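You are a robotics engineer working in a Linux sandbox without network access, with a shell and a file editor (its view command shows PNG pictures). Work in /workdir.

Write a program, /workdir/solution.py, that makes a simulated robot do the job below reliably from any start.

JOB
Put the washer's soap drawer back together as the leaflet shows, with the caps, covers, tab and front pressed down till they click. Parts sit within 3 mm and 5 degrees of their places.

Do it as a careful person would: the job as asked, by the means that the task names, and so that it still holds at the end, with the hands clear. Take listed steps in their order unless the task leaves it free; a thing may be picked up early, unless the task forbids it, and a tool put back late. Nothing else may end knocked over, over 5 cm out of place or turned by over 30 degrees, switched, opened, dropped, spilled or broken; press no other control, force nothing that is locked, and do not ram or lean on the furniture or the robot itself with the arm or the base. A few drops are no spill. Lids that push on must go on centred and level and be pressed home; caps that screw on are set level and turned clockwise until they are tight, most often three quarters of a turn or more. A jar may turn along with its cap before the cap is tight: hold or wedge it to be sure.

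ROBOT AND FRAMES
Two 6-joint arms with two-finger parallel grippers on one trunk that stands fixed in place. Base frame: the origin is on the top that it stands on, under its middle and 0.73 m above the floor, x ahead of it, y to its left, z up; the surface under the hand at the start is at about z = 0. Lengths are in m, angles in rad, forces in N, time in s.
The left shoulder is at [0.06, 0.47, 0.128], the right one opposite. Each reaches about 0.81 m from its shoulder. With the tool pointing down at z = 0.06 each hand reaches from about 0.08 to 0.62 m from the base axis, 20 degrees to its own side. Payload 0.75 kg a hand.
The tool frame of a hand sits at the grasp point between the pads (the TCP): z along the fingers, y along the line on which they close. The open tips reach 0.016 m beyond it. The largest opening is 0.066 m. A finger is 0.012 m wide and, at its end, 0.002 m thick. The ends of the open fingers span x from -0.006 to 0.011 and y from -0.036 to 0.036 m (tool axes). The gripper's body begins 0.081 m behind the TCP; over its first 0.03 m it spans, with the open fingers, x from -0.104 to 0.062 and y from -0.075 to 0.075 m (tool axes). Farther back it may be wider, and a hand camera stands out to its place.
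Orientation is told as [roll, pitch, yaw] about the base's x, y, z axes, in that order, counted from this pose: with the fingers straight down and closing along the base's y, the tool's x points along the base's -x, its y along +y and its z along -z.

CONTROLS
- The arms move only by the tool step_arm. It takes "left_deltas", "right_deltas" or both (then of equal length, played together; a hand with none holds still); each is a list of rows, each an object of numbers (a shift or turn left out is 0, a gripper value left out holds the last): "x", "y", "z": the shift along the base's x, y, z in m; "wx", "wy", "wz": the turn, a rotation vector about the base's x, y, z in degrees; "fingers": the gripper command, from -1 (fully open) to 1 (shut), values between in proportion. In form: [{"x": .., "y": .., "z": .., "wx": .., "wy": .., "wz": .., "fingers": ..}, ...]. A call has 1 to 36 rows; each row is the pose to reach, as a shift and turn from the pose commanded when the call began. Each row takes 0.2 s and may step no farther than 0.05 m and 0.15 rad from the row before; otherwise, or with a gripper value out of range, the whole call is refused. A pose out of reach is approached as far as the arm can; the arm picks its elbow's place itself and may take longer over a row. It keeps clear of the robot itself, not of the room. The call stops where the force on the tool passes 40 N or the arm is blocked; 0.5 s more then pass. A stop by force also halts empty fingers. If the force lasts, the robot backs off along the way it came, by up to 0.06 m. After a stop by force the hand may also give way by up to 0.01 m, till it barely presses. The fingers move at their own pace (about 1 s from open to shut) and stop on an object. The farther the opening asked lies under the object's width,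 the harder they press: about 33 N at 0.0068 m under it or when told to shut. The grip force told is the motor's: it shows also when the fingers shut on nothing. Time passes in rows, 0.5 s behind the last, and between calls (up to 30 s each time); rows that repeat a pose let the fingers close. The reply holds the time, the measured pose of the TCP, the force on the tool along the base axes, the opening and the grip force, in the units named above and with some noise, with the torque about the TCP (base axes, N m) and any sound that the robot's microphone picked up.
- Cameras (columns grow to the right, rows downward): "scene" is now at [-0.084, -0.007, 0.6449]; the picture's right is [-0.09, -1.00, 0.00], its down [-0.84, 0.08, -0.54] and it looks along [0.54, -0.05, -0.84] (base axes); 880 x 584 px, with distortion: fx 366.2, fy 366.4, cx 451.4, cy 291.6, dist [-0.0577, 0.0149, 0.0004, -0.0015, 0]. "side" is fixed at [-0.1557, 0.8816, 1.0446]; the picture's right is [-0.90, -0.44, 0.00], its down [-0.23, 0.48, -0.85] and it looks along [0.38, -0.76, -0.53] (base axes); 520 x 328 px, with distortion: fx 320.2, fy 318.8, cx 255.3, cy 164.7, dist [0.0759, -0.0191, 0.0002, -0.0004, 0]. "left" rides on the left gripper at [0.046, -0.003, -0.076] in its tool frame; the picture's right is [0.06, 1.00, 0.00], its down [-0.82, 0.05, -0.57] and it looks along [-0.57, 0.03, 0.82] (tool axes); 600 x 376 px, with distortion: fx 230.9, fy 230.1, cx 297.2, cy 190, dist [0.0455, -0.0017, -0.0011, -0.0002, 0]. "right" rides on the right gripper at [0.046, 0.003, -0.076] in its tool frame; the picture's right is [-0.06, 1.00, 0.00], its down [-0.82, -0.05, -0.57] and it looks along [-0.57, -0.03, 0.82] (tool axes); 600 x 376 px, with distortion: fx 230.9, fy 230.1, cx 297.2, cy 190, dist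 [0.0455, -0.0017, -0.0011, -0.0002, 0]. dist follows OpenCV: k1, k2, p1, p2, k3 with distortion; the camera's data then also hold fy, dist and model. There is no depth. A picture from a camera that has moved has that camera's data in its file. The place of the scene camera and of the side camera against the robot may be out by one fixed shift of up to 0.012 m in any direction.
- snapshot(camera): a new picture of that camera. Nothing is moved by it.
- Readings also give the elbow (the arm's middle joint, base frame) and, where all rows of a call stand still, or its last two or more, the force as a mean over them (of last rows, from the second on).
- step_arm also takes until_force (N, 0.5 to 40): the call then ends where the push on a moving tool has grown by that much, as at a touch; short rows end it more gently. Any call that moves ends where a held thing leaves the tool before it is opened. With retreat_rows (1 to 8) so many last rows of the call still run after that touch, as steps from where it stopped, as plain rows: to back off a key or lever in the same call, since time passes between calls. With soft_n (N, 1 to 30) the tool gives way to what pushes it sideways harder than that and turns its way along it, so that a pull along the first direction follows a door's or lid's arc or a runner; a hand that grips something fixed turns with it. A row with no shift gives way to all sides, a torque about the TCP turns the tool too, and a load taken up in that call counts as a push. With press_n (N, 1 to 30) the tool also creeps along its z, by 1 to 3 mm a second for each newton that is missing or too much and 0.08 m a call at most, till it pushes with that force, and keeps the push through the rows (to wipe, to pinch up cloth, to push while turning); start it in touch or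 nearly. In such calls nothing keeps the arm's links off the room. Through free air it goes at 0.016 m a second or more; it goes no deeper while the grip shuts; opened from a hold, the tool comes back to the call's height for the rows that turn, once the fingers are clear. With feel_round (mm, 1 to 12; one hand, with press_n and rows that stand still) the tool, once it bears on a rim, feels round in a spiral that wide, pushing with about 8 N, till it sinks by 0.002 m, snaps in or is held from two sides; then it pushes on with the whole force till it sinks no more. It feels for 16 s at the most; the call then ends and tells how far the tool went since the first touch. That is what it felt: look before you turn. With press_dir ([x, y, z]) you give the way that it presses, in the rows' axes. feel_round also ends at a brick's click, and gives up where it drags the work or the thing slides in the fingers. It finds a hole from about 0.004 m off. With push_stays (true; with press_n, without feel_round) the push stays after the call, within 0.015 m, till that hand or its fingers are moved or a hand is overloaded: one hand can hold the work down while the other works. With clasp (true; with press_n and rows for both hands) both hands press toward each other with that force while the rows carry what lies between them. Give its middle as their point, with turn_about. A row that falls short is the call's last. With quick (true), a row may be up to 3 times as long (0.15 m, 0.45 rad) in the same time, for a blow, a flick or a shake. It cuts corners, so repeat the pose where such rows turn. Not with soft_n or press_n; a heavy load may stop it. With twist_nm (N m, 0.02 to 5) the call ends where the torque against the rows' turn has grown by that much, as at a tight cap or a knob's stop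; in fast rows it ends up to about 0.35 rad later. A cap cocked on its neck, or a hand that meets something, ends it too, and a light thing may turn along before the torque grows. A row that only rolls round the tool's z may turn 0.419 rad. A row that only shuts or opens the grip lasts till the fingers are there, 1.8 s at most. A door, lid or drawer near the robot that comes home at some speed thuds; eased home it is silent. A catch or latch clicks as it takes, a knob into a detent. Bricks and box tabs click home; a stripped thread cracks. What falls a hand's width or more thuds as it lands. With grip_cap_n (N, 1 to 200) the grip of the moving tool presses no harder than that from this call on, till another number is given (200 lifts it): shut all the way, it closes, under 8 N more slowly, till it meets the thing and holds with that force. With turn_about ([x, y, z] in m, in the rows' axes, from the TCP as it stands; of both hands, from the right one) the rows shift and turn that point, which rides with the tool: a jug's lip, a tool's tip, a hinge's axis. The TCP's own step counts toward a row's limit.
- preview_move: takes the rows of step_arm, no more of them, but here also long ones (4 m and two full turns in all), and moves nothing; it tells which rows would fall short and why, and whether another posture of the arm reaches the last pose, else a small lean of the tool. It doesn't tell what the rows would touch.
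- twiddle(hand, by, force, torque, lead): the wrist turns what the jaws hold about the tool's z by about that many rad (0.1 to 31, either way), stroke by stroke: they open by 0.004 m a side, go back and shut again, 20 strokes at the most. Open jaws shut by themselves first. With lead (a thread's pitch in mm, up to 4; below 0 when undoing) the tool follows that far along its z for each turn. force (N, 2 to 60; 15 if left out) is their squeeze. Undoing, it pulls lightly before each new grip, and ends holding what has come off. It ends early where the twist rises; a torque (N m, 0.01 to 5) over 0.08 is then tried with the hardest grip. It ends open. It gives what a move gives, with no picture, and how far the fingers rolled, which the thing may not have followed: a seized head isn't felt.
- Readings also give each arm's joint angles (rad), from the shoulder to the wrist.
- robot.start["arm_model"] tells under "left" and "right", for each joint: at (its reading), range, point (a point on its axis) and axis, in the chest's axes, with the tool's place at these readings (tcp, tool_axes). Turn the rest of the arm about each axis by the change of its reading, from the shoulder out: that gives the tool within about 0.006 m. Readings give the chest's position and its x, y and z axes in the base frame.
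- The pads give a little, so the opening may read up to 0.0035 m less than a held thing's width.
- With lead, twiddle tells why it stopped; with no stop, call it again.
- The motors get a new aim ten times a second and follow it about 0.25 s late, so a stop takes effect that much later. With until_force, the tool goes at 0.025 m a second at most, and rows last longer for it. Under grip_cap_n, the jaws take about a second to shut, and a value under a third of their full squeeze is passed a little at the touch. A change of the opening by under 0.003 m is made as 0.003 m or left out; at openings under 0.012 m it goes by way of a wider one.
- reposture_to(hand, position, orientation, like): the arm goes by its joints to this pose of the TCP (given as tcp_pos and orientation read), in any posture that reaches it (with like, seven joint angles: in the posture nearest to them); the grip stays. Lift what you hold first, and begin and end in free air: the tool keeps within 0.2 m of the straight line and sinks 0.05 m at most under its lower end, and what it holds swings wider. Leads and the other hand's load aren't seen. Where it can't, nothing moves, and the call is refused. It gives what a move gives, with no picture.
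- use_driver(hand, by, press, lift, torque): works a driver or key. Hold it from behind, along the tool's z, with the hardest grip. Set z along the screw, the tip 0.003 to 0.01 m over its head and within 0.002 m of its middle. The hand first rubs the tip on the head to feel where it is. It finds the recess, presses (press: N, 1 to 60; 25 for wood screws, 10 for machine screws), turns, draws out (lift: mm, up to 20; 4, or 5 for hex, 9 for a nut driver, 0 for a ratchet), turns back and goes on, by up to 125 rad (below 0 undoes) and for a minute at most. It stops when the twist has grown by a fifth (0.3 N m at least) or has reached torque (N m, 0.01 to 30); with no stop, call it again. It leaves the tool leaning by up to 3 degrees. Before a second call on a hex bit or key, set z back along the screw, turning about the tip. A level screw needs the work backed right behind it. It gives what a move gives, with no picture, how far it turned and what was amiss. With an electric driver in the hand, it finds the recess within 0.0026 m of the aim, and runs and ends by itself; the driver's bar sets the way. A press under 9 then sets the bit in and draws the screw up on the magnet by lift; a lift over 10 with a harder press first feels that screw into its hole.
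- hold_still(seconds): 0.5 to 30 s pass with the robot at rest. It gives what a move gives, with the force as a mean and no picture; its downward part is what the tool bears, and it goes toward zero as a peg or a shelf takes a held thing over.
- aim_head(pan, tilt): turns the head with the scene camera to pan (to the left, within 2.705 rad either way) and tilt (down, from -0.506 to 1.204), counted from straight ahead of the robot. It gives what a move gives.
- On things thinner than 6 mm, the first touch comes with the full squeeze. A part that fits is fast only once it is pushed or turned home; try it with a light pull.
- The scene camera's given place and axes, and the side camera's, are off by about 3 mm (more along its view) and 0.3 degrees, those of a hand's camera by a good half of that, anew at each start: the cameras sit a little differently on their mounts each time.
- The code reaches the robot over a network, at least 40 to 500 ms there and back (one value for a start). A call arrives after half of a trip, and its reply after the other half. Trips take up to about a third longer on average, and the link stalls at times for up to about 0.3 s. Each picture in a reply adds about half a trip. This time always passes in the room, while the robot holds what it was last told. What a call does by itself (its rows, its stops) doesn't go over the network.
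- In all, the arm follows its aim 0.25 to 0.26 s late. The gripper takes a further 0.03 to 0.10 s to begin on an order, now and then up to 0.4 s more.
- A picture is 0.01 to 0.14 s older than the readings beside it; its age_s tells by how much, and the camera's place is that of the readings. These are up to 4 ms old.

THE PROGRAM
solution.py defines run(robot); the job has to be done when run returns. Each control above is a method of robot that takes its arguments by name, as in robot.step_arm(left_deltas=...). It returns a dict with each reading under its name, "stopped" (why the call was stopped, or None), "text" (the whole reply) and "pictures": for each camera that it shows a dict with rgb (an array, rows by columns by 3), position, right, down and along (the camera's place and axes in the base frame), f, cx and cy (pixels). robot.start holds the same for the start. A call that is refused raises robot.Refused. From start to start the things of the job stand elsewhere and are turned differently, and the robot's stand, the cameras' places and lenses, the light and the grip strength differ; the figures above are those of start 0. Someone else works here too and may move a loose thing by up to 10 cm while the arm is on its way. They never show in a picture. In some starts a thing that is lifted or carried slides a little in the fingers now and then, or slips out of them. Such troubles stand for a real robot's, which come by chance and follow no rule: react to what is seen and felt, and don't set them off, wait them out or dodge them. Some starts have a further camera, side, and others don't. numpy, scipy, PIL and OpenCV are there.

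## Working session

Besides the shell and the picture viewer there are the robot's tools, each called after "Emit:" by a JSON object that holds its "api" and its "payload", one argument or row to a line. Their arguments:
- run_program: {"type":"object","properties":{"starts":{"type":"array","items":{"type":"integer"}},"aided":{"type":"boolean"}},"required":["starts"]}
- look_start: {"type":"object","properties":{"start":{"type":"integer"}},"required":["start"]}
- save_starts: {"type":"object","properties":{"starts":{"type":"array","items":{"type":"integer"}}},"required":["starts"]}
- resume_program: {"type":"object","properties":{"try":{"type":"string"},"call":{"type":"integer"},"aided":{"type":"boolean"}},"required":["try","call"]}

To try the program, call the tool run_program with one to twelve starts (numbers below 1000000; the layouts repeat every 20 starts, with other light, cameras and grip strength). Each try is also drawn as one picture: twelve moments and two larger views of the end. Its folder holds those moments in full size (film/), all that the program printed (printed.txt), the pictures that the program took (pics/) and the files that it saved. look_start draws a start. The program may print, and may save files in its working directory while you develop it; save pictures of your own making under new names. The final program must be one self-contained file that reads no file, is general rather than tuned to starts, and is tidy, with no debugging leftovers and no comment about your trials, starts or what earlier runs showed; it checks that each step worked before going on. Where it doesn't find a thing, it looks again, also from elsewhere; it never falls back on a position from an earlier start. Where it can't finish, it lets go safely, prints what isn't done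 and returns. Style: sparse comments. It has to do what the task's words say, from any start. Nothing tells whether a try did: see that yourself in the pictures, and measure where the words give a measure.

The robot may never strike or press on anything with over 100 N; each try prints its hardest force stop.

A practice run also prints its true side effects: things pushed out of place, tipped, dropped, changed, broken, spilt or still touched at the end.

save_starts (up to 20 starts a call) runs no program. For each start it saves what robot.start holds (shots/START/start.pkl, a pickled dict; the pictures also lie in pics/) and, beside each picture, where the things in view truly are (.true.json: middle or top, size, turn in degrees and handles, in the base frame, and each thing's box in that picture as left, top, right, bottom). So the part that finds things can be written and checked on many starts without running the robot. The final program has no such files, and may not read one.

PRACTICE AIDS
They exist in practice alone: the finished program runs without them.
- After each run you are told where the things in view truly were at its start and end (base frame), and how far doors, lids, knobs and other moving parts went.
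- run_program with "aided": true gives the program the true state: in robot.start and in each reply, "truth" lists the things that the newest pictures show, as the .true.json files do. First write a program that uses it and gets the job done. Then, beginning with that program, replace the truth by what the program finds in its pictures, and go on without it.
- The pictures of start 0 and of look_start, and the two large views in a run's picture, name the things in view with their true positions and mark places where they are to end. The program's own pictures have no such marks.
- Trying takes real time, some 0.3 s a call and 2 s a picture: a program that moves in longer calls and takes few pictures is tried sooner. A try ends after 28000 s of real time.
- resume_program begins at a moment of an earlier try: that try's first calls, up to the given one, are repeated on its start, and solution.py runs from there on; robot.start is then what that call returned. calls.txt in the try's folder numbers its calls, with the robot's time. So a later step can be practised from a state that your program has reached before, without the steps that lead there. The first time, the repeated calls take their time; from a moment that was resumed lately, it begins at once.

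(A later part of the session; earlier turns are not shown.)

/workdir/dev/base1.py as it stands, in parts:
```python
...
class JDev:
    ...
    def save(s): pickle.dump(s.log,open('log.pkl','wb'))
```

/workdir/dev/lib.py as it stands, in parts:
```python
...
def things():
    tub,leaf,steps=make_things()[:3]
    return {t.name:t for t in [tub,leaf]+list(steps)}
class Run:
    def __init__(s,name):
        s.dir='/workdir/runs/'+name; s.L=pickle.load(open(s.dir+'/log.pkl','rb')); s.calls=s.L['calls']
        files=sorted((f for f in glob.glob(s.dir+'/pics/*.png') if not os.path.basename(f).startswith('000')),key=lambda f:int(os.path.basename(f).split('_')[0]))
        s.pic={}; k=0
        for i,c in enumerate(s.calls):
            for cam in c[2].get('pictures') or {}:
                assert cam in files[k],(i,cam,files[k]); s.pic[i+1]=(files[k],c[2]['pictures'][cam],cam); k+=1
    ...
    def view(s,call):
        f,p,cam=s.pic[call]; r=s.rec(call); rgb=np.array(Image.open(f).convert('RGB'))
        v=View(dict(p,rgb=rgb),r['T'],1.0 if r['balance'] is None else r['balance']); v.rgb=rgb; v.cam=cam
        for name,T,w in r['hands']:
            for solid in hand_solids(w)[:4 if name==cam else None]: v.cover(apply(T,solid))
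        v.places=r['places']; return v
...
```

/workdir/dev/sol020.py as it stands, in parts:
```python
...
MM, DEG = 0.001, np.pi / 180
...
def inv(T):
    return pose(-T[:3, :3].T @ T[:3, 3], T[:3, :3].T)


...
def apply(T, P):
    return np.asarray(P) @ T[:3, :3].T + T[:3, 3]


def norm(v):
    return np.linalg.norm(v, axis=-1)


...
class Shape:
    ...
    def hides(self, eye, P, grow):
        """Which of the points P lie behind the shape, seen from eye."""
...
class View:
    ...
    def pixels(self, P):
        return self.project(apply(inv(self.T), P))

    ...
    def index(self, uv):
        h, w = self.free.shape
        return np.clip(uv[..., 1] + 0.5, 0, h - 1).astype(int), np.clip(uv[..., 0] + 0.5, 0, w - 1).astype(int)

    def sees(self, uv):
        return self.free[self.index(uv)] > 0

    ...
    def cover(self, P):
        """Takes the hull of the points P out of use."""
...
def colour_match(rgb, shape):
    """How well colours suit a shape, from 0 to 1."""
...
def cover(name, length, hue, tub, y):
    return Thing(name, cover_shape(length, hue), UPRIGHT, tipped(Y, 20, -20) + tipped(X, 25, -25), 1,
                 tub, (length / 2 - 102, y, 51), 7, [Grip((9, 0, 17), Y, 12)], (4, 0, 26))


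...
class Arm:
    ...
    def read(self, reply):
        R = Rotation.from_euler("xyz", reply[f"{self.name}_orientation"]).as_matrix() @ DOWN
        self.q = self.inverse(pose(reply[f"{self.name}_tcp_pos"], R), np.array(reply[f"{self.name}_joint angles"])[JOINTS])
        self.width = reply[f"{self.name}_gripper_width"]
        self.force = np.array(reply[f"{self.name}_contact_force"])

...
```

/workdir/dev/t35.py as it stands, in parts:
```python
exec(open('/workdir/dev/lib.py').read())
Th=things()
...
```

```bash
cd /workdir; grep -n "GAVE" runs/020_start1055/debug.txt; awk '/GAVE UP right/{f=1} f' runs/020_start1055/debug.txt | grep -v "track scene\|  move" | cut -c1-170 | head -50; echo; awk -F'[][ ]' '$2>=144 && $2<=153' runs/020_start1041/debug.txt | grep -v "track scene" | cut -c1-170 | head -24
```

```text
307:[106 282s] GAVE UP right gate
758:[296 631s] GAVE UP release tab
[106 282s] GAVE UP right gate
[107 288s] OVERVIEW
[108 288s]   find ok scene right gate 85/0.80/3/1.0 53/0.80/2/-0.0 63/0.74/2/0.1 52/0.79/2/-0.0 cpu 108
[108 288s]   find FAILED scene release tab 48/0.46/0/1.0 52/0.45/0/1.0 41/0.44/0/1.0 41/0.44/0/1.0 cpu 109
[108 288s] INSPECT release tab
[110 294s]   track left tub ok 1017/0.81/219 1016/0.81/218  [375.2 -64.9  29. ] err [0.2 0.1 0. ]
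[110 294s]   find FAILED left release tab cpu 109
[110 294s] INSPECT release tab
[112 298s]   track left tub ok 1088/0.86/257 1088/0.87/257  [375.1 -64.9  29. ] err [0.1 0.1 0. ]
[112 298s]   find FAILED left release tab cpu 109
[112 298s] OVERVIEW
[114 303s]   find FAILED scene release tab 47/0.53/0/1.0 47/0.50/0/1.0 43/0.46/0/1.0 42/0.43/0/1.0 cpu 110
[114 303s] INSPECT release tab
[116 308s]   track left tub ok 991/0.79/207 992/0.79/206  [375.  -64.9  29. ] err [0.  0.1 0. ]
[116 308s]   find FAILED left release tab cpu 111
[116 308s] INSPECT release tab
[118 312s]   track left tub ok 1092/0.88/257 1093/0.88/257  [375.  -64.9  29. ] err [0.  0.1 0. ]
[118 312s]   find FAILED left release tab cpu 111
[120 317s]   find FAILED scene release tab 48/0.51/0/1.0 46/0.50/0/1.0 43/0.44/0/1.0 41/0.43/0/1.0 cpu 111
[122 319s]   find FAILED scene release tab 56/0.44/0/1.0 55/0.43/0/1.0 56/0.43/0/1.0 57/0.43/0/1.0 cpu 112
[124 321s]   find FAILED scene release tab 49/0.53/1/1.0 45/0.54/0/1.0 43/0.53/0/1.0 42/0.51/0/1.0 cpu 112
[124 321s] INSPECT release tab
[126 325s]   track right tub ok 960/0.93/246 961/0.93/247  [375.1 -64.8  29. ] err [0.1 0.2 0. ]
[126 325s]   find FAILED right release tab 60/0.00/0/1.0 cpu 113
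[126 325s] INSPECT release tab
[128 328s]   track right tub FAIL 64/0.94/16 63/0.97/16  [375.1 -64.8  29. ] err [0.1 0.2 0. ]
[128 328s]   find FAILED right release tab cpu 113
[128 328s] INSPECT release tab
[130 331s]   track left tub ok 258/0.85/60 259/0.85/61  [375.  -65.1  29. ] err [ 0.  -0.1  0. ]
[130 331s]   find FAILED left release tab cpu 113
[130 331s] INSPECT release tab
[132 335s]   track right tub ok 1424/0.81/317 1424/0.81/317  [374.9 -65.2  29. ] err [-0.1 -0.2  0. ]
[132 335s]   find FAILED right release tab cpu 113
[132 335s] INSPECT release tab
[134 337s]   track right tub FAIL 0/0.00/0 0/0.00/0  [374.9 -65.2  29. ] err [-0.1 -0.2  0. ]
[134 337s]   find FAILED right release tab 74/0.40/0/-0.2 71/0.33/0/-0.0 76/0.35/0/0.0 74/0.33/0/-0.1 cpu 113
[134 337s] INSPECT release tab
[136 340s]   track left tub ok 232/0.55/33 233/0.55/33  [375.5 -65.6  29. ] err [ 0.5 -0.6  0. ]
[136 340s]   find FAILED left release tab cpu 114
[136 340s] TROUBLE the release tab is not in sight
[136 340s] MAKE_ROOM release tab
[136 340s] OVERVIEW
[140 348s]   find FAILED scene release tab 49/0.50/0/1.0 51/0.48/0/1.0 43/0.46/0/1.0 45/0.44/0/1.0 cpu 115
[140 348s] INSPECT release tab
[142 353s]   track left tub ok 155/0.54/20 156/0.53/20  [375.7 -65.7  29. ] err [ 0.7 -0.7  0. ]
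[142 353s]   find FAILED left release tab cpu 115
[142 353s] INSPECT release tab
[144 357s]   track left tub ok 804/0.77/160 804/0.77/160  [375.7 -65.8  29. ] err [ 0.7 -0.8  0. ]
[144 357s]   find FAILED left release tab cpu 115
[144 357s] OVERVIEW

[144 355s]   track right release tab ok 72/0.60/12 74/0.80/15 JUMP at [174.  -91.3  48. ] up -0.99 yaw -57 err [5.  2.7 0. ]
[144 355s] PLAN release tab right table held cost 44 pick yaw 45 lean 51; goal yaw 90 lean 44 cpu 69
[144 355s] SET_DOWN release tab
[145 362s]     move right 28 miss [-1.2  0.9 -3.3] 0.6deg F [ 0.9  0.6 -0.1] w 40.9 at [168.7 -89.   40.7] up -0.00 yaw -1
[146 362s]   track right release tab ok 74/0.83/13 73/0.83/13  at [169.3 -89.3  41.1] up -0.01 yaw -1 err [ 2.3 -2.3 -3.9]
[147 364s]     move right 3 miss [ 0.2 -0.4 -2.7] 0.5deg F [-0.3  0.9  1.4] w 40.9 at [170.1 -90.4  21.2] up -0.00 yaw -1
[148 366s]     slide right [-0. -0. -5.] F [1.4 1.5 1.1] w 40.9 at [170.5 -90.3  16.5] up -0.00 yaw -0
[149 367s]     slide right [-0. -0. -5.] F [-0.4  1.2  1. ] w 40.9 at [170.3 -90.8  11.3] up -0.00 yaw -0
[150 368s]     slide right [-0. -0. -5.] F [1.2 2.  9. ] w 40.9 at [170.5 -90.9   9.5] up -0.00 yaw -0
[151 370s]     slide right [0.  0.  4.7] F [0.5 5.8 5.1] w 40.9 tcp [170.4 -85.   19.7]
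[152 371s]     fingers right 53 -> 52.8
[153 373s]     slide right [ 0.2 31.6 32.1] F [-1.2 -5.9  0.9] w 52.8 tcp [171.3 -56.8  48.9]
[153 373s] PLAN release tab right table  cost 32 pick yaw 90 lean 58; goal yaw 90 lean 32 cpu 70
[153 373s] TROUBLE the right hand finds no way
[153 373s] OVERVIEW
[153 373s] TROUBLE the right hand finds no way
[153 373s] OVERVIEW
[153 373s] TROUBLE the right hand finds no way
[153 373s] OVERVIEW
[153 373s] TROUBLE the right hand finds no way
[153 373s] OVERVIEW
[153 373s] TROUBLE the right hand finds no way
[153 373s] OVERVIEW
[153 373s] TROUBLE the right hand finds no way
```

View /workdir/runs/020_start1055/film.png

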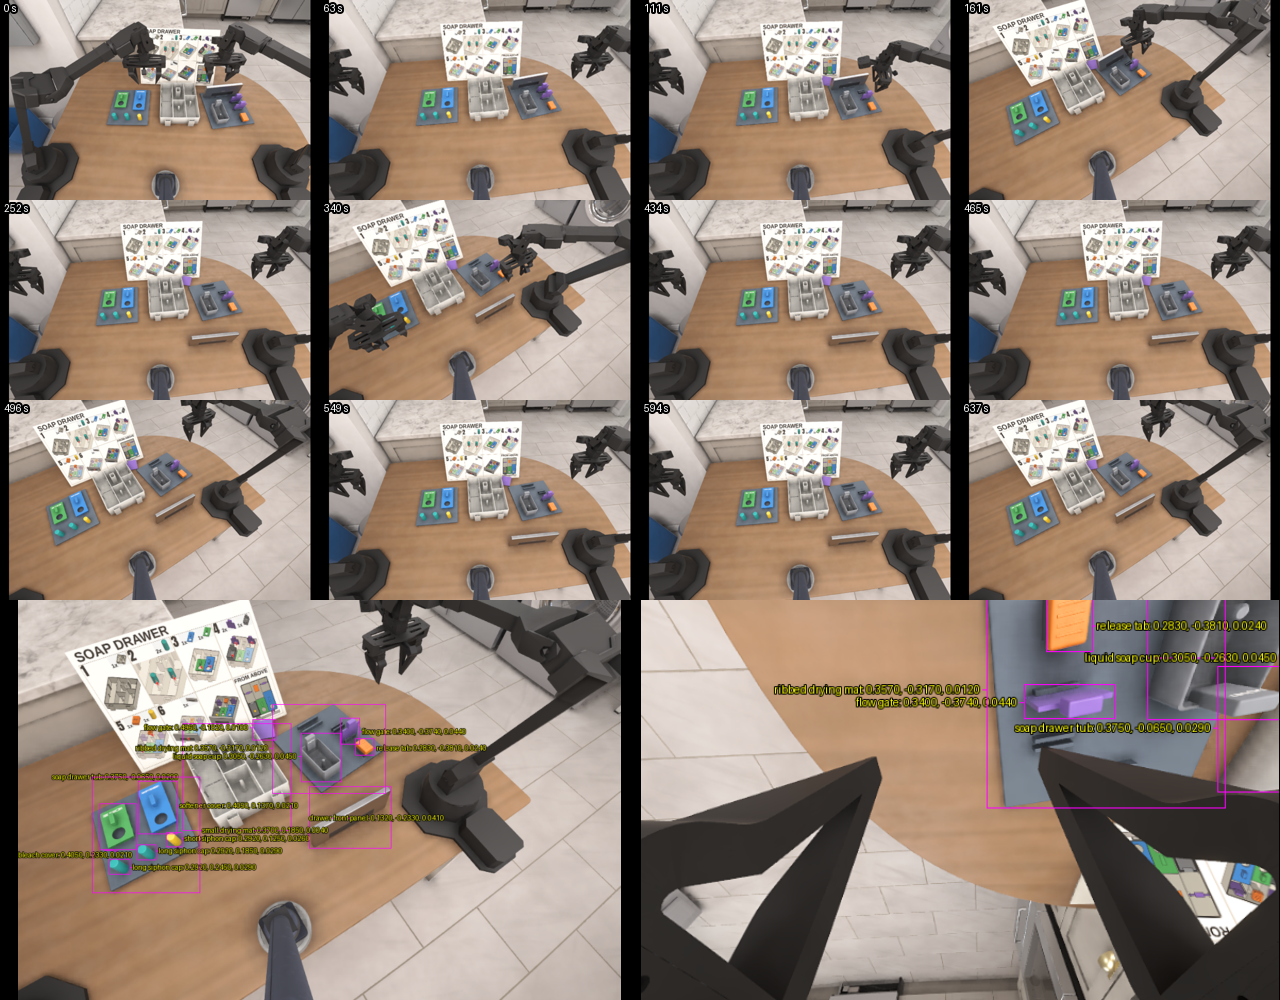

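```bash
cd /workdir; cat dev/src/3_*.py
```

```text
# ---------------------------------------------------------------- pictures

def camera_pose(picture):
    u, _, vt = np.linalg.svd(np.array([picture["right"], picture["down"], picture["along"]]).T)
    return pose(picture["position"], u @ vt)


class View:
    """A picture taken from pose T; free marks the pixels that the hands do not cover."""

    def __init__(self, picture, T, balance=1.0):
        self.T = T
        self.image = cv2.GaussianBlur(np.float32(picture["rgb"] * balance), (0, 0), 0.6)
        self.f = np.array([picture["f"], picture.get("fy", picture["f"])])
        self.c = np.array([picture["cx"], picture["cy"]])
        self.dist = np.array(picture.get("dist", [0] * 5), float)
        self.free = np.zeros(self.image.shape[:2], np.uint8)
        self.free[4:-4, 4:-4] = 1

    def project(self, P):
        """The pixels of points given in the camera's axes."""
        z = np.maximum(P[..., 2], 0.005)
        x, y = P[..., 0] / z, P[..., 1] / z
        k1, k2, p1, p2, _ = self.dist.tolist()
        r = np.minimum(x * x + y * y, 3.0)
        k = 1 + r * (k1 + k2 * r) + 2 * (p1 * y + p2 * x)
        return np.stack([x * k + p2 * r, y * k + p1 * r], -1) * self.f + self.c

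    def pixels(self, P):
        return self.project(apply(inv(self.T), P))

    def on_plane(self, uv, z):
        K = np.array([[self.f[0], 0, self.c[0]], [0, self.f[1], self.c[1]], [0, 0, 1]])
        xy = cv2.undistortPoints(np.array(uv, float).reshape(-1, 1, 2), K, self.dist).reshape(-1, 2)
        d = np.c_[xy, np.ones(len(xy))] @ self.T[:3, :3].T
        return self.T[:3, 3] + d * ((z - self.T[2, 3]) / np.minimum(d[:, 2], -1e-3))[:, None]

    def index(self, uv):
        h, w = self.free.shape
        return np.clip(uv[..., 1] + 0.5, 0, h - 1).astype(int), np.clip(uv[..., 0] + 0.5, 0, w - 1).astype(int)

    def sees(self, uv):
        return self.free[self.index(uv)] > 0

    def sample(self, uv):
        uv = np.float32(uv)
        return cv2.remap(self.image, uv[..., 0], uv[..., 1], cv2.INTER_LINEAR, borderMode=cv2.BORDER_REPLICATE)

    def cover(self, P):
        """Takes the hull of the points P out of use."""
        P = apply(inv(self.T), P)
        if (P[:, 2] > 0.01).sum() > 2:
            hull = cv2.convexHull(np.int32(np.clip(self.project(P[P[:, 2] > 0.01]), -5000, 5000)))
            cv2.fillConvexPoly(self.free, hull, 0)
            cv2.polylines(self.free, [hull], True, 0, 6)


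def colour_match(rgb, shape):
    """How well colours suit a shape, from 0 to 1."""
    hsv = cv2.cvtColor(np.ascontiguousarray(rgb, np.float32), cv2.COLOR_RGB2HSV)
    if not shape.hue:
        return np.clip((shape.tint - hsv[..., 1]) / 0.1, 0, 1)
    angle, width, least = shape.hue
    off = abs((hsv[..., 0] - angle + 180) % 360 - 180)
    return np.clip((width - off) / 10 + 0.5, 0, 1) * np.clip((hsv[..., 1] - least) / 0.12 + 0.5, 0, 1)


def edge_candidates(view, shape, uv, n, outline, top, reach, most=5):
    """Places and strengths of the likeliest edges along each normal n."""
    s = np.arange(-reach - 3, reach + 3.01, 0.5)
    line, side = uv[:, None] + s[:, None] * n[:, None], n[:, None, ::-1] * (1, -1)
    c = (view.sample(line) + view.sample(line + side) + view.sample(line - side)) / 3
    step = c[:, 7:-5] - c[:, 5:-7]
    g = norm(step) / np.sqrt(3)
    w = g / (g + 4 + 0.05 * c[:, 6:-6].mean(2))
    m = colour_match(c, shape)
    if shape.hue:
        inner, outer = np.maximum(m[:, 2:-10], m[:, :-12]), np.minimum(m[:, 10:-2], m[:, 12:])
        w *= inner * np.where(outline[:, None], 1 - 0.75 * outer, 0.7 * outer)
    else:
        w *= m[:, 3:-9] * np.where(shape.pale & top[:, None] & (step.sum(2) > 0), 0.25, 1)
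    a, b, e = g[:, :-2], g[:, 1:-1], g[:, 2:]
    w = w[:, 1:-1] * ((b > a) & (b >= e))
    at = s[7:-7] + 0.25 * (a - e) / np.minimum(a - 2 * b + e, -1e-6)
    best = np.argsort(-w, axis=1)[:, :most]
    at, w = np.take_along_axis(at, best, 1), np.take_along_axis(w, best, 1)
    at = np.where(w > 0, at, 0)
    return at, w ** 2 * view.sees(uv[:, None] + at[..., None] * n[:, None])


def distinct(uv, gap):
    """Picks one of each group of points that fall together in a picture."""
    return np.sort(np.unique(np.round(uv / gap) @ (1, 1e5), return_index=True)[1])


def trace(view, shape, T, others=(), thin=1, gap=0):
    """A shape's visible edge points: pixels, normals, outline and top flags, and how they move with its pose."""
    C = inv(view.T) @ T
    Q, D, N, outline, top = shape.contour(inv(C)[:3, 3], thin)
    P = apply(C, Q)
    uv = view.project(P)
    ok = view.sees(uv) & (P[:, 2] > 0.02)
    for other, place in others:
        O = inv(place) @ view.T
        ok[ok] = ~other.hides(O[:3, 3], apply(O, P[ok] * 0.98), 0.7 * MM)
    if gap:
        ok = np.flatnonzero(ok)[distinct(uv[ok], gap)]
    Q, D, N, outline, top, P, uv = (a[ok] for a in (Q, D, N, outline, top, P, uv))
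    G = np.stack([view.project(P + 1e-5 * axis) - uv for axis in C[:3, :3].T], 2) / 1e-5
    n = unit(np.einsum("nij,nj->ni", G, D))[:, ::-1] * (1, -1)
    J = np.einsum("ni,nij->nj", n, G)
    sign = np.sign((J * N).sum(1))[:, None]
    return uv, n * sign, outline, top, np.c_[J * sign, np.cross(Q, J * sign), outline | top]


def settle(J, at, w, info, offset, d, widths):
    """Soft assignment of edges under a shrinking window, from several seeds d at once."""
    JJ = (J[:, :, None] * J[:, None]).reshape(len(J), -1)
    for width in widths:
        r = np.float32(at - (d @ J.T)[..., None])
        p = w * np.exp(r * r * np.float32(-0.5 / width ** 2))
        total = p.sum(2)
        scale = 0.15 / width ** 2 / (total + 0.08)
        H = ((total * scale) @ JJ).reshape(-1, *info.shape) + info
        d = d + np.linalg.solve(H, (((p * r).sum(2) * scale) @ J - (d + offset) @ info)[..., None])[..., 0]
    support = 0.15 * np.log1p(total / 0.08).sum(1)
    return d, support, support - 0.5 * ((d + offset) @ info * (d + offset)).sum(1), H


class Fit:
    """A pose with its covariance, how many edge points should show, the share of them found, and their support."""

    def __init__(self, T, cov=None, count=0, share=0.0, support=0.0, score=-np.inf):
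        self.T, self.cov, self.count, self.share, self.support, self.score = T, cov, count, share, support, score
        self.level = False


def fit(view, shape, T0, cov, others=(), gap=0):
    """The pose near T0 (covariance cov, in its own axes) at which a shape best suits the picture.

    A seventh unknown lets all edges swell or shrink with the camera's blur.
    """
    cov = block_diag(cov, 0.3 ** 2)
    info, best, starts = np.linalg.inv(cov), Fit(T0), [T0]
    uv, n, outline, top, J = trace(view, shape, T0, others, 1 + len(shape.edges) // 700, gap)
    if len(J) < 8:
        return best
    reach = int(min(40, 3 * np.sqrt(np.percentile((J @ cov * J).sum(1), 80))))
    if reach > 5:
        at, w = edge_candidates(view, shape, uv, n, outline, top, reach)
        d = np.random.default_rng(0).normal(size=(20 + 2 * reach, 7)) @ np.linalg.cholesky(cov).T
        d *= np.minimum(1, 0.8 * reach / np.percentile(abs(d @ J.T), 80, axis=1))[:, None]
        d[0] = 0
        d, _, score, _ = settle(J, at, w, info, 0, d, np.repeat([min(5, reach / 3), min(4, reach / 3), 2.5, 2, 1.5, 1.2], 2))
        picks = []
        for e in d[np.argsort(-score)]:
            if len(picks) < 3 and all(np.sqrt(np.mean((J @ (e - p)) ** 2)) > 1.5 for p in picks):
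                picks.append(e)
        starts = [T0 @ twist(e) for e in picks]
    for T in starts:
        for span, widths in ((6, [2.5, 2, 2, 1.5, 1.5, 1, 1]), (3, [1, 1, 0.7, 0.7, 0.7])):
            uv, n, outline, top, J = trace(view, shape, T, others, 1, gap)
            if len(J) < 8:
                break
            at, w = edge_candidates(view, shape, uv, n, outline, top, span)
            d, support, score, H = settle(J, at, w, info, np.r_[twist_of(inv(T0) @ T), 0], np.zeros((1, 7)), widths)
            T = T @ twist(d[0])
        else:
            found = ((abs(at - (J @ d[0])[:, None]) < 1.0) & (w > 0.1)).any(1)
            share = found[outline].sum() / max(outline.sum(), 8) if shape.hue else found.mean()
            if score[0] > best.score:
                best = Fit(T, np.linalg.inv(H[0])[:6, :6], len(found), share, support[0], score[0])
    return best


def edge_maps(view, shape, slack):
    """For eight directions, how strong an edge lies near each pixel."""
    image = colour_match(view.image, shape)[..., None] * 100 if shape.hue else view.image
    gx, gy = (cv2.Sobel(image, cv2.CV_32F, *d).reshape(image.shape) / 4 for d in ((1, 0), (0, 1)))
    xx, yy, xy = (gx * gx).mean(2), (gy * gy).mean(2), (gx * gy).mean(2)
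    g, direction = np.sqrt(xx + yy), np.arctan2(2 * xy, xx - yy)
    strength = g / (g + (40 if shape.hue else 6 + 0.08 * image.mean(2))) * view.free
    maps = [cv2.dilate(strength * np.float32(np.cos(direction - k * np.pi / 4).clip(0) ** 2), np.ones((3, 3)))
            for k in range(8)]
    return np.array([cv2.GaussianBlur(m, (0, 0), slack) for m in maps])


def spots_at(view, pixels, height, cell, allowed):
    """The places of a grid at a height that show at the pixels and are allowed."""
    spots = view.on_plane(pixels, height) if len(pixels) else np.zeros((0, 3))
    spots = np.unique(np.round(spots[allowed(spots), :2] / cell), axis=0) * cell
    return np.c_[spots, np.full(len(spots), height)]


def patches(spots, size):
    number = np.unique(np.floor(spots / size), axis=0, return_inverse=True)[1].ravel()
    return [spots[number == k] for k in range(number.max() + 1)]


def template(view, shape, R, spot, most):
    """Edge points of a shape with its middle at a spot, about that, and their directions (of eight) in the picture.

    R is a turn, or several that differ by a roll about the line of sight.
    """
    first, thin = R.reshape(-1, 3, 3)[0], 1 + len(shape.edges) // most
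    Q, D, _, outline, _ = shape.contour((view.T[:3, 3] - spot) @ first + shape.centre, thin)
    Q, D = (a[outline] if shape.hue else a for a in (Q - shape.centre, D))
    keep = distinct(view.pixels(spot + Q @ first.T), thin * shape.step * view.f[0] / norm(view.T[:3, 3] - spot))
    Q, D = (a[keep] @ R.swapaxes(-1, -2) for a in (Q, D))
    along = view.pixels(spot + Q + MM * D) - view.pixels(spot + Q)
    return Q, np.round(np.arctan2(along[..., 0], -along[..., 1]) / (np.pi / 8)).astype(int) % 8


def best_apart(shape, found, gap, most):
    """The best of the (score, pose) pairs that lie a gap apart."""
    picks, probes = [], shape.centre + (np.eye(3) - 1 / 3) * shape.size * (1 if len(shape.boxes) else Z)
    for _, T in sorted(found, key=lambda f: -f[0]):
        if all(norm(apply(T, probes) - apply(other, probes)).max() > gap for other in picks):
            picks.append(T)
            if len(picks) == most:
                break
    return picks


def body_pixels(view, shape):
    body = np.uint8(colour_match(view.image, shape) > 0.5) & view.free
    return np.argwhere(cv2.erode(body, np.ones((3, 3))))[:, ::-1]


def search(view, shape, rests, level, allowed):
    """Likely poses of a shape that rests on a level in one of the given turns, where allowed(points) lets it."""
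    pixels, cell = body_pixels(view, shape), np.clip(max(shape.size) / 35, 0.003, 0.008)
    found, maps = [], None
    for rest in rests:
        spots = spots_at(view, pixels, np.ptp(shape.points @ rest[2]) / 2 + level, cell, allowed)
        if not len(spots):
            continue
        far = norm(spots.mean(0) - view.T[:3, 3])
        if maps is None:
            maps = edge_maps(view, shape, 0.5 * cell * view.f[0] / far)
        radius = np.hypot(*((shape.points - shape.centre) @ rest[:2].T).T).max()
        yaws = np.linspace(0, 2 * np.pi, int(np.clip(np.pi * radius / cell, 16, 72)), endpoint=False)
        for yaw, here in itertools.product(yaws, patches(spots, 0.33 * far)):
            R = turn(yaw * Z) @ rest
            Q, bins = template(view, shape, R, here.mean(0), 250)
            for thin, keep in ((1 + len(Q) // 32, 24), (1, 2)):
                at = view.index(view.pixels(here[:, None] + Q[::thin]))
                n = at[0].shape[1] + 1
                score = maps[(bins[::thin], *at)].sum(1) / np.sqrt(n * (view.free[at].sum(1) + 0.3 * n))
                order = np.argsort(-score)[:keep]
                here, score = here[order], score[order]
            found += [(s, pose(spot - R @ shape.centre, R)) for s, spot in zip(score, here)]
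    return best_apart(shape, found, 2.5 * cell, 6)


def search_anyhow(view, shape, allowed):
    """Likely poses of a shape that may be tipped in any way."""
    eye, pixels, cell = view.T[:3, 3], body_pixels(view, shape), np.clip(max(shape.size) / 25, 0.003, 0.006)
    rise = 0.012 + 0.05 * eye[2]
    spots = np.vstack([spots_at(view, pixels, height, cell, allowed) for height in np.arange(0.01 + rise / 3, 0.1, rise)])
    if not len(spots):
        return []
    far, (rows, columns), found = norm(spots.mean(0) - eye), view.free.shape, []
    maps = edge_maps(view, shape, 0.6 * cell * view.f[0] / far)
    angles = np.linspace(0, 2 * np.pi, int(2 * max(shape.size) / cell) + 8, endpoint=False)
    z, a = np.linspace(-1, 1, 401)[1::2], np.arange(200) * 2.39996
    tips = [righting(up, Z) for up in np.c_[np.sqrt(1 - z * z) * np.cos(a), np.sqrt(1 - z * z) * np.sin(a), z]]
    for here in patches(spots, (0.3 * far, 0.3 * far, rise)):
        middle = here.mean(0)
        rolls = np.array([righting(Z, eye - middle) @ turn(angle * Z) for angle in angles])
        shifts = np.int32(np.round(view.pixels(here) - view.pixels(middle)) @ (1, columns))
        for tip in tips:
            R = rolls @ tip
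            Q, bins = template(view, shape, R, middle, 200)
            row, column = view.index(view.pixels(middle + Q))
            at = np.int32((bins * rows + row) * columns + column)
            score = maps.take(at[..., None] + shifts, mode="clip").sum(1) / (at.shape[1] + 1) ** 0.75
            k, s = np.unravel_index(score.argmax(), score.shape)
            turned = righting(eye - middle, eye - here[s]) @ R[k]
            found.append((score[k, s], pose(here[s] - turned @ shape.centre, turned)))
    return best_apart(shape, found, 2.5 * cell, 120)
```

```bash
cd /workdir; sed -n 1,112p dev/src/2_*.py; cat dev/t38.py | cut -c1-200
```

```text
# ---------------------------------------------------------------- shapes

class Shape:
    """Boxes (x0, x1, y0, y1, z0, z1, bevel), upright rods (x, y, radius, z0, z1, bevel) and holes, in mm.

    hue is (angle, half width, least saturation) for a coloured thing; a grey one has at most the saturation tint.
    Edges below floor or within a circle of corners are too unsharp to be used.
    """

    def __init__(self, boxes=(), rods=(), holes=(), step=2.5, hue=None, tint=0.3, pale=False, floor=-1, corners=()):
        self.boxes = np.array(boxes, float).reshape(-1, 7) * MM
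        self.rods = np.array(rods, float).reshape(-1, 6) * MM
        self.hue, self.tint, self.pale, self.step = hue, tint, pale, step * MM
        rows = [self.box_edges(b) for b in self.boxes]
        for x, y, r, z0, z1, bevel in self.rods:
            rows += [self.ring(x, y, r, z1, bevel, 1, 1), self.ring(x, y, r, z0, bevel, -1, 1)]
        E = np.vstack(rows)
        self.points = E[:, :3]
        self.centre = (self.points.min(0) + self.points.max(0)) / 2
        self.size = np.ptp(self.points, axis=0)
        aside = 0.3 * MM * (E[:, 3:6] - E[:, 6:9])
        keep = (self.distance(E[:, :3] + aside) > 0) & (self.distance(E[:, :3] - aside) > 0) & (E[:, 2] > floor * MM)
        for x, y, r in corners:
            keep &= norm(E[:, :2] / MM - (x, y)) > r
        self.edges = np.vstack([E[keep]] + [self.ring(x * MM, 0, r * MM, z * MM, 0, 1, -1) for x, r, z in holes])
        self.is_hole = np.arange(len(self.edges)) >= keep.sum()

    def with_solid(self, other, at):
        """This shape, partly hidden by another one at a shift."""
        both = copy.copy(self)
        both.boxes = np.vstack([self.boxes, other.boxes + np.r_[np.repeat(at, 2), 0]])
        both.rods = np.vstack([self.rods, other.rods + np.r_[at[:2], 0, at[2], at[2], 0]])
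        return both

    def box_edges(self, b):
        """Rows of point, the normals of its two faces, and bevel."""
        span, rows = b[:6].reshape(3, 2), []
        for (d, i, j), si, sj in itertools.product(((0, 2, 1), (1, 2, 0), (2, 0, 1)), (0, 1), (0, 1)):
            length = span[d, 1] - span[d, 0] - 2 * b[6]
            n = max(1, int(length / self.step))
            E = np.zeros((n, 10))
            E[:, d] = span[d, 0] + b[6] + (np.arange(n) + 0.5) / n * length
            E[:, i], E[:, j] = span[i, si], span[j, sj]
            E[:, 3 + i], E[:, 6 + j], E[:, 9] = 2 * si - 1, 2 * sj - 1, b[6]
            rows.append(E)
        return np.vstack(rows)

    def ring(self, x, y, r, z, bevel, up, out):
        a = np.linspace(0, 2 * np.pi, max(16, int(2 * np.pi * r / self.step)), endpoint=False)
        E = np.zeros((len(a), 10))
        E[:, 0], E[:, 1], E[:, 2] = x + r * np.cos(a), y + r * np.sin(a), z
        E[:, 5], E[:, 6], E[:, 7], E[:, 9] = up, out * np.cos(a), out * np.sin(a), bevel
        return E

    def distance(self, P):
        """How far points are outside the shape; below zero inside."""
        b, c, P = self.boxes, self.rods, P[:, None]
        boxes = np.maximum(b[:, 0:6:2] - P, P - b[:, 1:6:2])
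        rods = np.stack([norm(P[..., :2] - c[:, :2]) - c[:, 2], np.maximum(c[:, 3] - P[..., 2], P[..., 2] - c[:, 4])], 2)
        return np.hstack([norm(np.maximum(d, 0)) + np.minimum(d.max(2), 0) for d in (boxes, rods)]).min(1)

    def hides(self, eye, P, grow):
        """Which of the points P lie behind the shape, seen from eye."""
        d = P - eye
        d = np.where(abs(d) < 1e-9, 1e-9, d)
        g = grow - self.boxes[:, 6:] * 0.3 * (grow < 0)
        t0, t1 = (self.boxes[:, 0:6:2] - g - eye) / d[:, None], (self.boxes[:, 1:6:2] + g - eye) / d[:, None]
        near, far = np.minimum(t0, t1).max(2), np.maximum(t0, t1).min(2)
        hit = ((near < far) & (near < 1) & (far > 0)).any(1)
        for x, y, r, z0, z1, bevel in self.rods:
            g = grow - bevel * 0.3 * (grow < 0)
            e = eye[:2] - (x, y)
            a, b = (d[:, :2] ** 2).sum(1), d[:, :2] @ e
            root = b * b - a * (e @ e - (r + g) ** 2)
            s = np.sqrt(np.maximum(root, 0))
            t0, t1 = (z0 - g - eye[2]) / d[:, 2], (z1 + g - eye[2]) / d[:, 2]
            near, far = np.maximum((-b - s) / a, np.minimum(t0, t1)), np.minimum((s - b) / a, np.maximum(t0, t1))
            hit |= (root > 0) & (near < far) & (near < 1) & (far > 0)
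        return hit

    def contour(self, eye, thin=1):
        """The edge points seen from eye, their directions and outward normals, and which are outline or top."""
        E, hole = self.edges[::thin], self.is_hole[::thin]
        P, A, B, r = E[:, :3], E[:, 3:6], E[:, 6:9], E[:, 9:]
        D, V = np.cross(A, B), unit(eye - P)
        sees_a, sees_b = (A * V).sum(1) > 0, (B * V).sum(1) > 0
        outline = sees_a != sees_b
        N = unit(np.cross(D, V))
        N *= np.sign((N * np.where(outline[:, None], A + B, B)).sum(1))[:, None]
        Q = P + r * (np.where(outline[:, None], N, (A + B) * np.sqrt(0.5)) - A - B)
        sharp = outline | sees_a & (r[:, 0] < 1.05 * MM)
        rows = [(Q, D, N, outline, sees_a & (A[:, 2] > 0.5), hole, sharp)]
        for (x, y, radius, z0, z1, bevel), side in itertools.product(self.rods, (-1, 1)):
            e = eye[:2] - (x, y)
            a = np.arctan2(e[1], e[0]) + side * np.arccos(radius / max(norm(e), radius))
            z = np.linspace(z0 + bevel, z1 - bevel, 14)[1:-1:thin]
            n, yes = np.tile([np.cos(a), np.sin(a), 0], (len(z), 1)), np.ones(len(z), bool)
            rows.append((n * radius + (x, y, 0) + np.outer(z, Z), n * 0 + Z, n, yes, ~yes, ~yes,
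                         yes & (norm(e) > 1.5 * radius)))
        Q, D, N, outline, top, hole, ok = (np.concatenate(c) for c in zip(*rows))
        ok[ok] = ~self.hides(eye, Q[ok], -0.15 * MM)
        Q, D, N, outline, top, hole = (c[ok] for c in (Q, D, N, outline, top, hole))
        if self.hue:
            outline &= hole | ~self.hides(eye, 3 * (Q + 1.2 * MM * N) - 2 * eye, -0.15 * MM)
        return Q, D, N, outline, top


def tube(x0, x1, y0, y1, z0, z1, wall, bevel=0.0):
    return [(x0, x0 + wall, y0, y1, z0, z1, bevel), (x1 - wall, x1, y0, y1, z0, z1, bevel),
            (x0, x1, y0, y0 + wall, z0, z1, bevel), (x0, x1, y1 - wall, y1, z0, z1, bevel)]


# regression of find: t38.py PROGRAM(.py or src) head|hand
import sys,pickle,glob,time,json,re,os
A=sys.argv[1:]; sys.argv=sys.argv[:1]; __name__='x'
exec(open('/workdir/dev/t28.py').read())
if A[0]!='src': exec(open(A[0]).read().split('# ======')[0])
KEY = {'tub': 'tub', 'leaflet': 'leaflet', 'liquid': 'cup', 'release': 'tab', 'front': 'panel', 'short': 'short', 'right': 'gate', 'left': 'gate'}
def cmp(t,tr):
    c=[x for x in tr if KEY.get(t.name.split()[0],'long' if 'cap' in t.name else t.name) in x['name']]
    if t.T is None: return 'NONE'
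    x=min(c,key=lambda x:norm(t.middle()-x['centre'])); e=norm(t.middle()-x['centre']); tilt=np.degrees(np.arccos(np.clip(t.T[2,2],-1,1)))
    if t.round: tilt=min(tilt,180-tilt)
    return f'e{e*1000:.0f} tilt {tilt:.0f}/{x.get("tilt",0)}' if (e>(.025 if A[1]=='head' else .012) or abs(tilt-x.get('tilt',0))>8) and t.name!='leaflet' else ''
if A[1]=='head':
  for n in range(20):
    class F:
        start=pickle.load(open(f'/workdir/shots/{n}/start.pkl','rb'))
        def snapshot(camera): return dict(pictures={camera:F.start['pictures'][camera]})
    tr=[x for x in json.load(open(f'/workdir/shots/{n}/pics/000_scene.true.json')).values() if isinstance(x,list)][0]
    w=World(F); h=w.head; w.snap(h); w.find(h,w.tub); w.snap(h)
    for t in sorted(w.things[1:], key=lambda t: (t is not w.leaflet, not t.shape.hue)): w.find(h,t)
    print(n,[(t.name,cmp(t,tr)) for t in w.things if cmp(t,tr)],end='; ',flush=True)
else:
  for d in sorted(glob.glob(f'/workdir/runs/{A[2]}_start*')):
    R=Run(os.path.basename(d)); out=[]; n=0
    for call,cam,name in re.findall(r'\[(\d+) \d+s\]   find ok (left|right) (\w+ \w+)',open(d+'/debug.txt').read()):
        call=int(call); hc=max(v['call'] for v in R.L['views'] if v['cam']=='scene' and v['call']<call)
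        w=world(R,hc); t=[t for t in w.parts if t.name==name][0]; w.tub.T=R.rec(call)['places']['tub']
        for p in w.parts:
            if p is not t and p.T is not None and p.is_seated(p.place()): w.accept(p)
        w.forget(t); w.find(hand(w,R,call),t,0.135+0.4*max(t.shape.size)); r=cmp(t,R.calls[call-1][2]['truth']); n+=1
        if r: out.append((call,name,r))
    print(d[-7:],n,out,end='; ',flush=True)
print('cpu',time.process_time())
```

```bash
cd /workdir; cat > dev/t44.py <<'EOF'
# colours of the tab and of the table, by start and camera
exec(open('/workdir/dev/lib.py').read())
rows=[]; seen=set()
for d in sorted(glob.glob('/workdir/runs/01[3-9]_start*')+glob.glob('/workdir/runs/02*_start*'),reverse=True):
    n=d.split('start')[1]
    if n in seen or not os.path.exists(d+'/log.pkl'): continue
    seen.add(n); R=Run(os.path.basename(d))
    for cam in ('scene','right'):
        for r in R.L['views']:
            if r['cam']!=cam or r['balance'] is None: continue
            tr=[t for t in R.calls[r['call']-1][2].get('truth') or [] if 'tab' in t['name']]
            if not tr: continue
            v=R.view(r['call']); c=np.array(tr[0]['centre'])
            if c[2]>0.03 or c[0]<.2: continue
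            g=np.stack(np.meshgrid(np.linspace(-.012,.012,9),np.linspace(-.008,.008,7),[0.013]),-1).reshape(-1,3)+c
            uv=v.pixels(g)
            if not v.sees(uv).all(): continue
            hsv=cv2.cvtColor(v.image,cv2.COLOR_RGB2HSV); p=hsv[v.index(uv)]; p=p[abs(p[:,0]-24)<25]
            if len(p)<30: continue
            wood=hsv[(abs(hsv[...,0]-26)<14)&(hsv[...,1]>.25)&(v.free>0)]
            h,e=np.histogram(wood[:,1],np.arange(.25,1,.01)); 
            rows.append((n,cam,*np.median(p,0),*np.median(wood,0),np.percentile(wood[:,1],90),r['balance'])); break
pickle.dump(rows,open('/workdir/v/colours.pkl','wb'))
for cam in ('scene','right'):
    A=sorted([r for r in rows if r[1]==cam],key=lambda r:r[3]); print(cam,len(A))
    for r in A[:8]+A[len(A)//2:len(A)//2+1]+A[-3:]: print('  ',r[0],'tab h%.0f s%.2f v%.0f  wood h%.0f s%.2f v%.0f s90 %.2f'%r[2:9],r[9])
    print('  wood s max',sorted([(round(float(r[6]),2),round(float(r[8]),2),round(float(r[3]),2)) for r in A])[-5:],' least gap',sorted([round(float(r[3]-r[6]),2) for r in A])[:5])
EOF
OMP_NUM_THREADS=1 python3 dev/t44.py
```

```text
scene 70
   1055 tab h28 s0.59 v247  wood h27 s0.36 v172 s90 0.40 [0.98 0.99 1.03]
   1035 tab h27 s0.59 v220  wood h28 s0.37 v155 s90 0.41 [0.93 0.98 1.1 ]
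   24 tab h26 s0.59 v239  wood h26 s0.35 v153 s90 0.39 [1.02 0.99 0.99]
   7 tab h32 s0.61 v249  wood h27 s0.36 v183 s90 0.39 [0.98 0.99 1.03]
   1021 tab h27 s0.62 v246  wood h27 s0.36 v166 s90 0.40 [0.99 0.99 1.02]
   1046 tab h23 s0.62 v238  wood h26 s0.37 v145 s90 0.41 [1.   0.98 1.03]
   0 tab h28 s0.62 v229  wood h28 s0.37 v158 s90 0.40 [0.96 0.99 1.06]
   1012 tab h25 s0.63 v244  wood h26 s0.37 v151 s90 0.41 [0.98 0.99 1.03]
   45 tab h26 s0.71 v255  wood h27 s0.36 v171 s90 0.39 [1.04 0.99 0.97]
   1000 tab h26 s0.79 v236  wood h26 s0.38 v149 s90 0.41 [1.01 0.98 1.01]
   39 tab h26 s0.79 v223  wood h26 s0.39 v138 s90 0.41 [0.97 0.99 1.05]
   1037 tab h26 s0.79 v209  wood h26 s0.38 v127 s90 0.41 [0.98 1.   1.02]
  wood s max [(0.38, 0.42, 0.72), (0.39, 0.41, 0.74), (0.39, 0.41, 0.74), (0.39, 0.41, 0.79), (0.39, 0.42, 0.71)]  least gap [0.22, 0.23, 0.24, 0.25, 0.25]
right 64
   49 tab h34 s0.38 v246  wood h27 s0.33 v172 s90 0.38 [0.96 0.99 1.05]
   0 tab h31 s0.46 v245  wood h25 s0.31 v190 s90 0.39 [0.96 0.98 1.07]
   1043 tab h27 s0.47 v249  wood h26 s0.37 v154 s90 0.41 [0.98 0.98 1.05]
   20 tab h29 s0.47 v256  wood h26 s0.34 v194 s90 0.39 [1.01 0.97 1.01]
   1055 tab h28 s0.48 v221  wood h26 s0.34 v166 s90 0.38 [0.97 1.   1.03]
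   1042 tab h30 s0.50 v243  wood h26 s0.34 v175 s90 0.39 [0.96 1.01 1.04]
   1035 tab h41 s0.51 v236  wood h26 s0.35 v201 s90 0.39 [0.93 0.99 1.1 ]
   25 tab h27 s0.53 v248  wood h26 s0.36 v161 s90 0.39 [0.98 0.99 1.03]
   26 tab h24 s0.66 v244  wood h25 s0.35 v153 s90 0.40 [1.02 0.99 0.99]
   1007 tab h26 s0.78 v219  wood h26 s0.36 v143 s90 0.38 [1.1  0.96 0.95]
   46 tab h26 s0.79 v228  wood h25 s0.36 v152 s90 0.37 [0.95 0.98 1.08]
   1032 tab h26 s0.80 v207  wood h26 s0.37 v137 s90 0.39 [0.95 0.99 1.06]
  wood s max [(0.37, 0.39, 0.8), (0.37, 0.41, 0.47), (0.37, 0.41, 0.66), (0.37, 0.41, 0.77), (0.38, 0.41, 0.59)]  least gap [0.05, 0.1, 0.13, 0.14, 0.15]
```

```bash
cd /workdir; cat > dev/t45.py <<'EOF'
# collect HSV samples of each coloured part's visible faces, and of the wood, per view
exec(open('/workdir/dev/lib.py').read())
Th=things(); out=[]; seen=set(); rng=np.random.default_rng(0)
def skin(shape):
    P=[]
    for b in shape.boxes:
        lo,hi=b[0:6:2],b[1:6:2]
        for ax in range(3):
            for e in (lo,hi):
                i,j=[k for k in range(3) if k!=ax]; area=(hi-lo)[i]*(hi-lo)[j]
                if min((hi-lo)[[i,j]])<.008: continue
                Q=rng.uniform(lo+.003,np.maximum(hi-.003,lo+.003),(int(area/2e-5)+1,3)); Q[:,ax]=e[ax]; P.append(Q)
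    for x,y,r,z0,z1,_ in shape.rods:
        a=rng.uniform(0,7,120); P.append(np.c_[x+r*np.cos(a),y+r*np.sin(a),rng.uniform(z0+.004,z1-.003,120)]); P.append(np.c_[x+.6*r*np.cos(a[:25]),y+.6*r*np.sin(a[:25]),np.full(25,z1)])
    return np.vstack(P)
SK={n:skin(t.shape) for n,t in Th.items() if t.shape.hue}
for d in sorted(glob.glob('/workdir/runs/01[4-9]_start*')+glob.glob('/workdir/runs/02*_start*'),key=lambda d:-os.path.getsize(d+'/debug.txt')):
    n=d.split('start')[1]
    if n in seen or not os.path.exists(d+'/log.pkl'): continue
    seen.add(n); R=Run(os.path.basename(d)); cnt={}
    for r in R.L['views']:
        name=r['thing']; key=(name,r['cam'])
        if name not in SK or not r['ok'] or r['balance'] is None or cnt.get(key,0)>=(1 if r['cam']=='scene' else 3): continue
        cnt[key]=cnt.get(key,0)+1; v=R.view(r['call']); T=v.places[name]; Q=SK[name]
        Q=Q[~Th[name].shape.hides(apply(inv(T),v.T[:3,3]),Q,-.3*MM)]
        if 'cover' in name: Q=Q[norm(Q[:,:2]-(.025-Th[name].shape.size[0]/2,0))>.018]
        P=apply(T,Q); uv=v.pixels(P); hull=cv2.convexHull(np.float32(v.pixels(apply(T,Th[name].shape.points))))
        ok=v.sees(uv)&np.array([cv2.pointPolygonTest(hull,tuple(map(float,p)),True)>2.5 for p in uv],bool)
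        for o,S in v.places.items():
            if o!=name and ok.any(): ok[ok]=~Th[o].shape.hides(apply(inv(S),v.T[:3,3]),apply(inv(S),P[ok]),1.5*MM)
        if ok.sum()>12: out.append((n,r['cam'],r['call'],name,v.image[v.index(uv[ok])],os.path.basename(d)))
pickle.dump(out,open('/workdir/v/skins.pkl','wb'))
EOF
cat > dev/t46.py <<'EOF'
exec(open('/workdir/dev/lib.py').read())
Th=things(); out=pickle.load(open('/workdir/v/skins.pkl','rb'))
for name in [n for n in Th if Th[n].shape.hue]:
    for cams in (('scene',),('left','right')):
        A=[]
        for n,cam,call,nm,rgb,run in out:
            if nm==name and cam in cams:
                m=colour_match(rgb[None],Th[name].shape)[0]; h=np.median(cv2.cvtColor(np.float32(rgb[None]),cv2.COLOR_RGB2HSV)[0],0); A.append((m.mean(),n,call,*h))
        A.sort(); H=np.array([a[3:] for a in A])
        print(f'{name:15s}{cams[0]:6s}{len(A):4d}',Th[name].shape.hue,'h %.0f..%.0f s %.2f..%.2f'%(*np.percentile(H[:,0],(0,100)),*np.percentile(H[:,1],(0,100))),'match p10 %.2f'%A[len(A)//10][0],*['%.2f(%s/%d)'%a[:3] for a in A[:3]])
EOF
export OMP_NUM_THREADS=1; python3 dev/t45.py; python3 dev/t46.py
```

```text
bleach cap     scene   66 (176, 21, 0.25) h 180..182 s 0.65..0.72 match p10 1.00 1.00(0/4) 1.00(1000/4) 1.00(1002/4)
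bleach cap     left   276 (176, 21, 0.25) h 174..183 s 0.45..0.69 match p10 1.00 0.97(44/51) 0.98(1016/45) 0.98(1016/50)
softener cap   scene   66 (176, 21, 0.25) h 180..183 s 0.63..0.71 match p10 1.00 1.00(0/4) 1.00(1000/4) 1.00(1002/4)
softener cap   left   276 (176, 21, 0.25) h 175..183 s 0.45..0.68 match p10 1.00 0.97(44/128) 0.97(33/388) 0.98(1016/117)
softener cover scene   66 (210, 16, 0.42) h 210..213 s 0.64..0.70 match p10 0.96 0.94(1030/4) 0.95(1018/4) 0.95(22/4)
softener cover left   258 (210, 16, 0.42) h 209..215 s 0.57..0.69 match p10 0.96 0.93(27/248) 0.94(27/243) 0.95(1018/189)
bleach cover   scene   66 (125, 35, 0.25) h 130..132 s 0.48..0.51 match p10 0.93 0.92(1018/4) 0.92(36/4) 0.93(32/4)
bleach cover   left   257 (125, 35, 0.25) h 130..132 s 0.42..0.50 match p10 0.92 0.87(36/482) 0.88(36/478) 0.91(25/243)
right gate     scene   66 (266, 24, 0.25) h 257..262 s 0.46..0.50 match p10 0.98 0.97(28/4) 0.97(45/4) 0.98(1055/4)
right gate     left   313 (266, 24, 0.25) h 254..285 s 0.25..0.50 match p10 0.96 0.44(1029/297) 0.47(1031/592) 0.50(1031/598)
left gate      scene   66 (266, 24, 0.25) h 257..262 s 0.45..0.50 match p10 0.98 0.96(31/4) 0.97(1029/4) 0.97(51/4)
left gate      left   274 (266, 24, 0.25) h 252..282 s 0.22..0.48 match p10 0.92 0.38(1026/336) 0.47(43/67) 0.60(43/63)
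release tab    scene   65 (24, 14, 0.62) h 24..30 s 0.60..0.80 match p10 0.74 0.50(24/19) 0.60(0/4) 0.67(80/4)
release tab    left   285 (24, 14, 0.62) h 21..39 s 0.60..0.86 match p10 0.55 0.30(1016/388) 0.37(49/125) 0.38(1035/362)
short cap      scene   66 (50, 14, 0.35) h 46..49 s 0.71..0.80 match p10 1.00 1.00(0/4) 1.00(1000/4) 1.00(1002/4)
short cap      left   130 (50, 14, 0.35) h 45..58 s 0.53..0.77 match p10 1.00 0.91(1026/594) 0.95(20/564) 0.96(1026/592)
```

```bash
cd /workdir; cat > dev/t47.py <<'EOF'
exec(open('/workdir/dev/lib.py').read())
Th=things(); out=pickle.load(open('/workdir/v/skins.pkl','rb')); rng=np.random.default_rng(0)
tab=np.vstack([o[4][rng.integers(len(o[4]),size=60)] for o in out if o[3]=='release tab']); wood=[]
if os.path.exists('/workdir/v/wood.npy'): wood=np.load('/workdir/v/wood.npy')
else:
    last=None
    for n,cam,call,nm,rgb,run in out[::9]:
        if run!=last: R=Run(run); last=run
        v=R.view(call)
        for k,T in v.places.items(): v.cover(apply(T,Th[k].shape.centre+(Th[k].shape.points-Th[k].shape.centre)*1.1))
        if 'release tab' not in v.places or 'leaflet' not in v.places: continue
        P=np.c_[rng.uniform(.08,.5,1500),rng.uniform(-.45,.35,1500),np.zeros(1500)]; uv=v.pixels(P); c=v.image[v.index(uv[v.sees(uv)])]
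        if len(c): wood.append(c[:400])
    wood=np.vstack(wood); np.save('/workdir/v/wood.npy',wood)
hs=lambda c:cv2.cvtColor(np.float32(c[None]),cv2.COLOR_RGB2HSV)[0]
W=hs(wood); W=W[abs(W[:,0]-26)<20]; Tb=hs(tab); Y_=hs(np.vstack([o[4][rng.integers(len(o[4]),size=40)] for o in out if o[3]=='short cap']))
im=np.full((520,1120,3),255,np.uint8)
for A,col in ((W,(60,90,140)),(Y_,(0,200,200)),(Tb,(0,0,255))):
    for h,s,v in A[rng.integers(len(A),size=9000)]:
        if A is not Y_: cv2.circle(im,(int(v*2),int(510-s*500)),1,col,-1)
        cv2.circle(im,(580+int(v*2),int(510-h*7)),1,col,-1)
for s in np.arange(0,1.01,.1): cv2.putText(im,f'{s:.1f}',(0,int(514-s*500)),0,.4,(0,0,0)); 
for h in range(0,71,10): cv2.putText(im,str(h),(570,514-h*7),0,.4,(0,0,0))
for v in range(50,270,50): cv2.putText(im,str(v),(v*2,515),0,.4,(0,0,0)); cv2.putText(im,str(v),(580+v*2,515),0,.4,(0,0,0))
cv2.imwrite('/workdir/v/scatter.png',im); print(len(W),len(Tb))
EOF
OMP_NUM_THREADS=1 python3 dev/t47.py
```

```text
41898 21000
```

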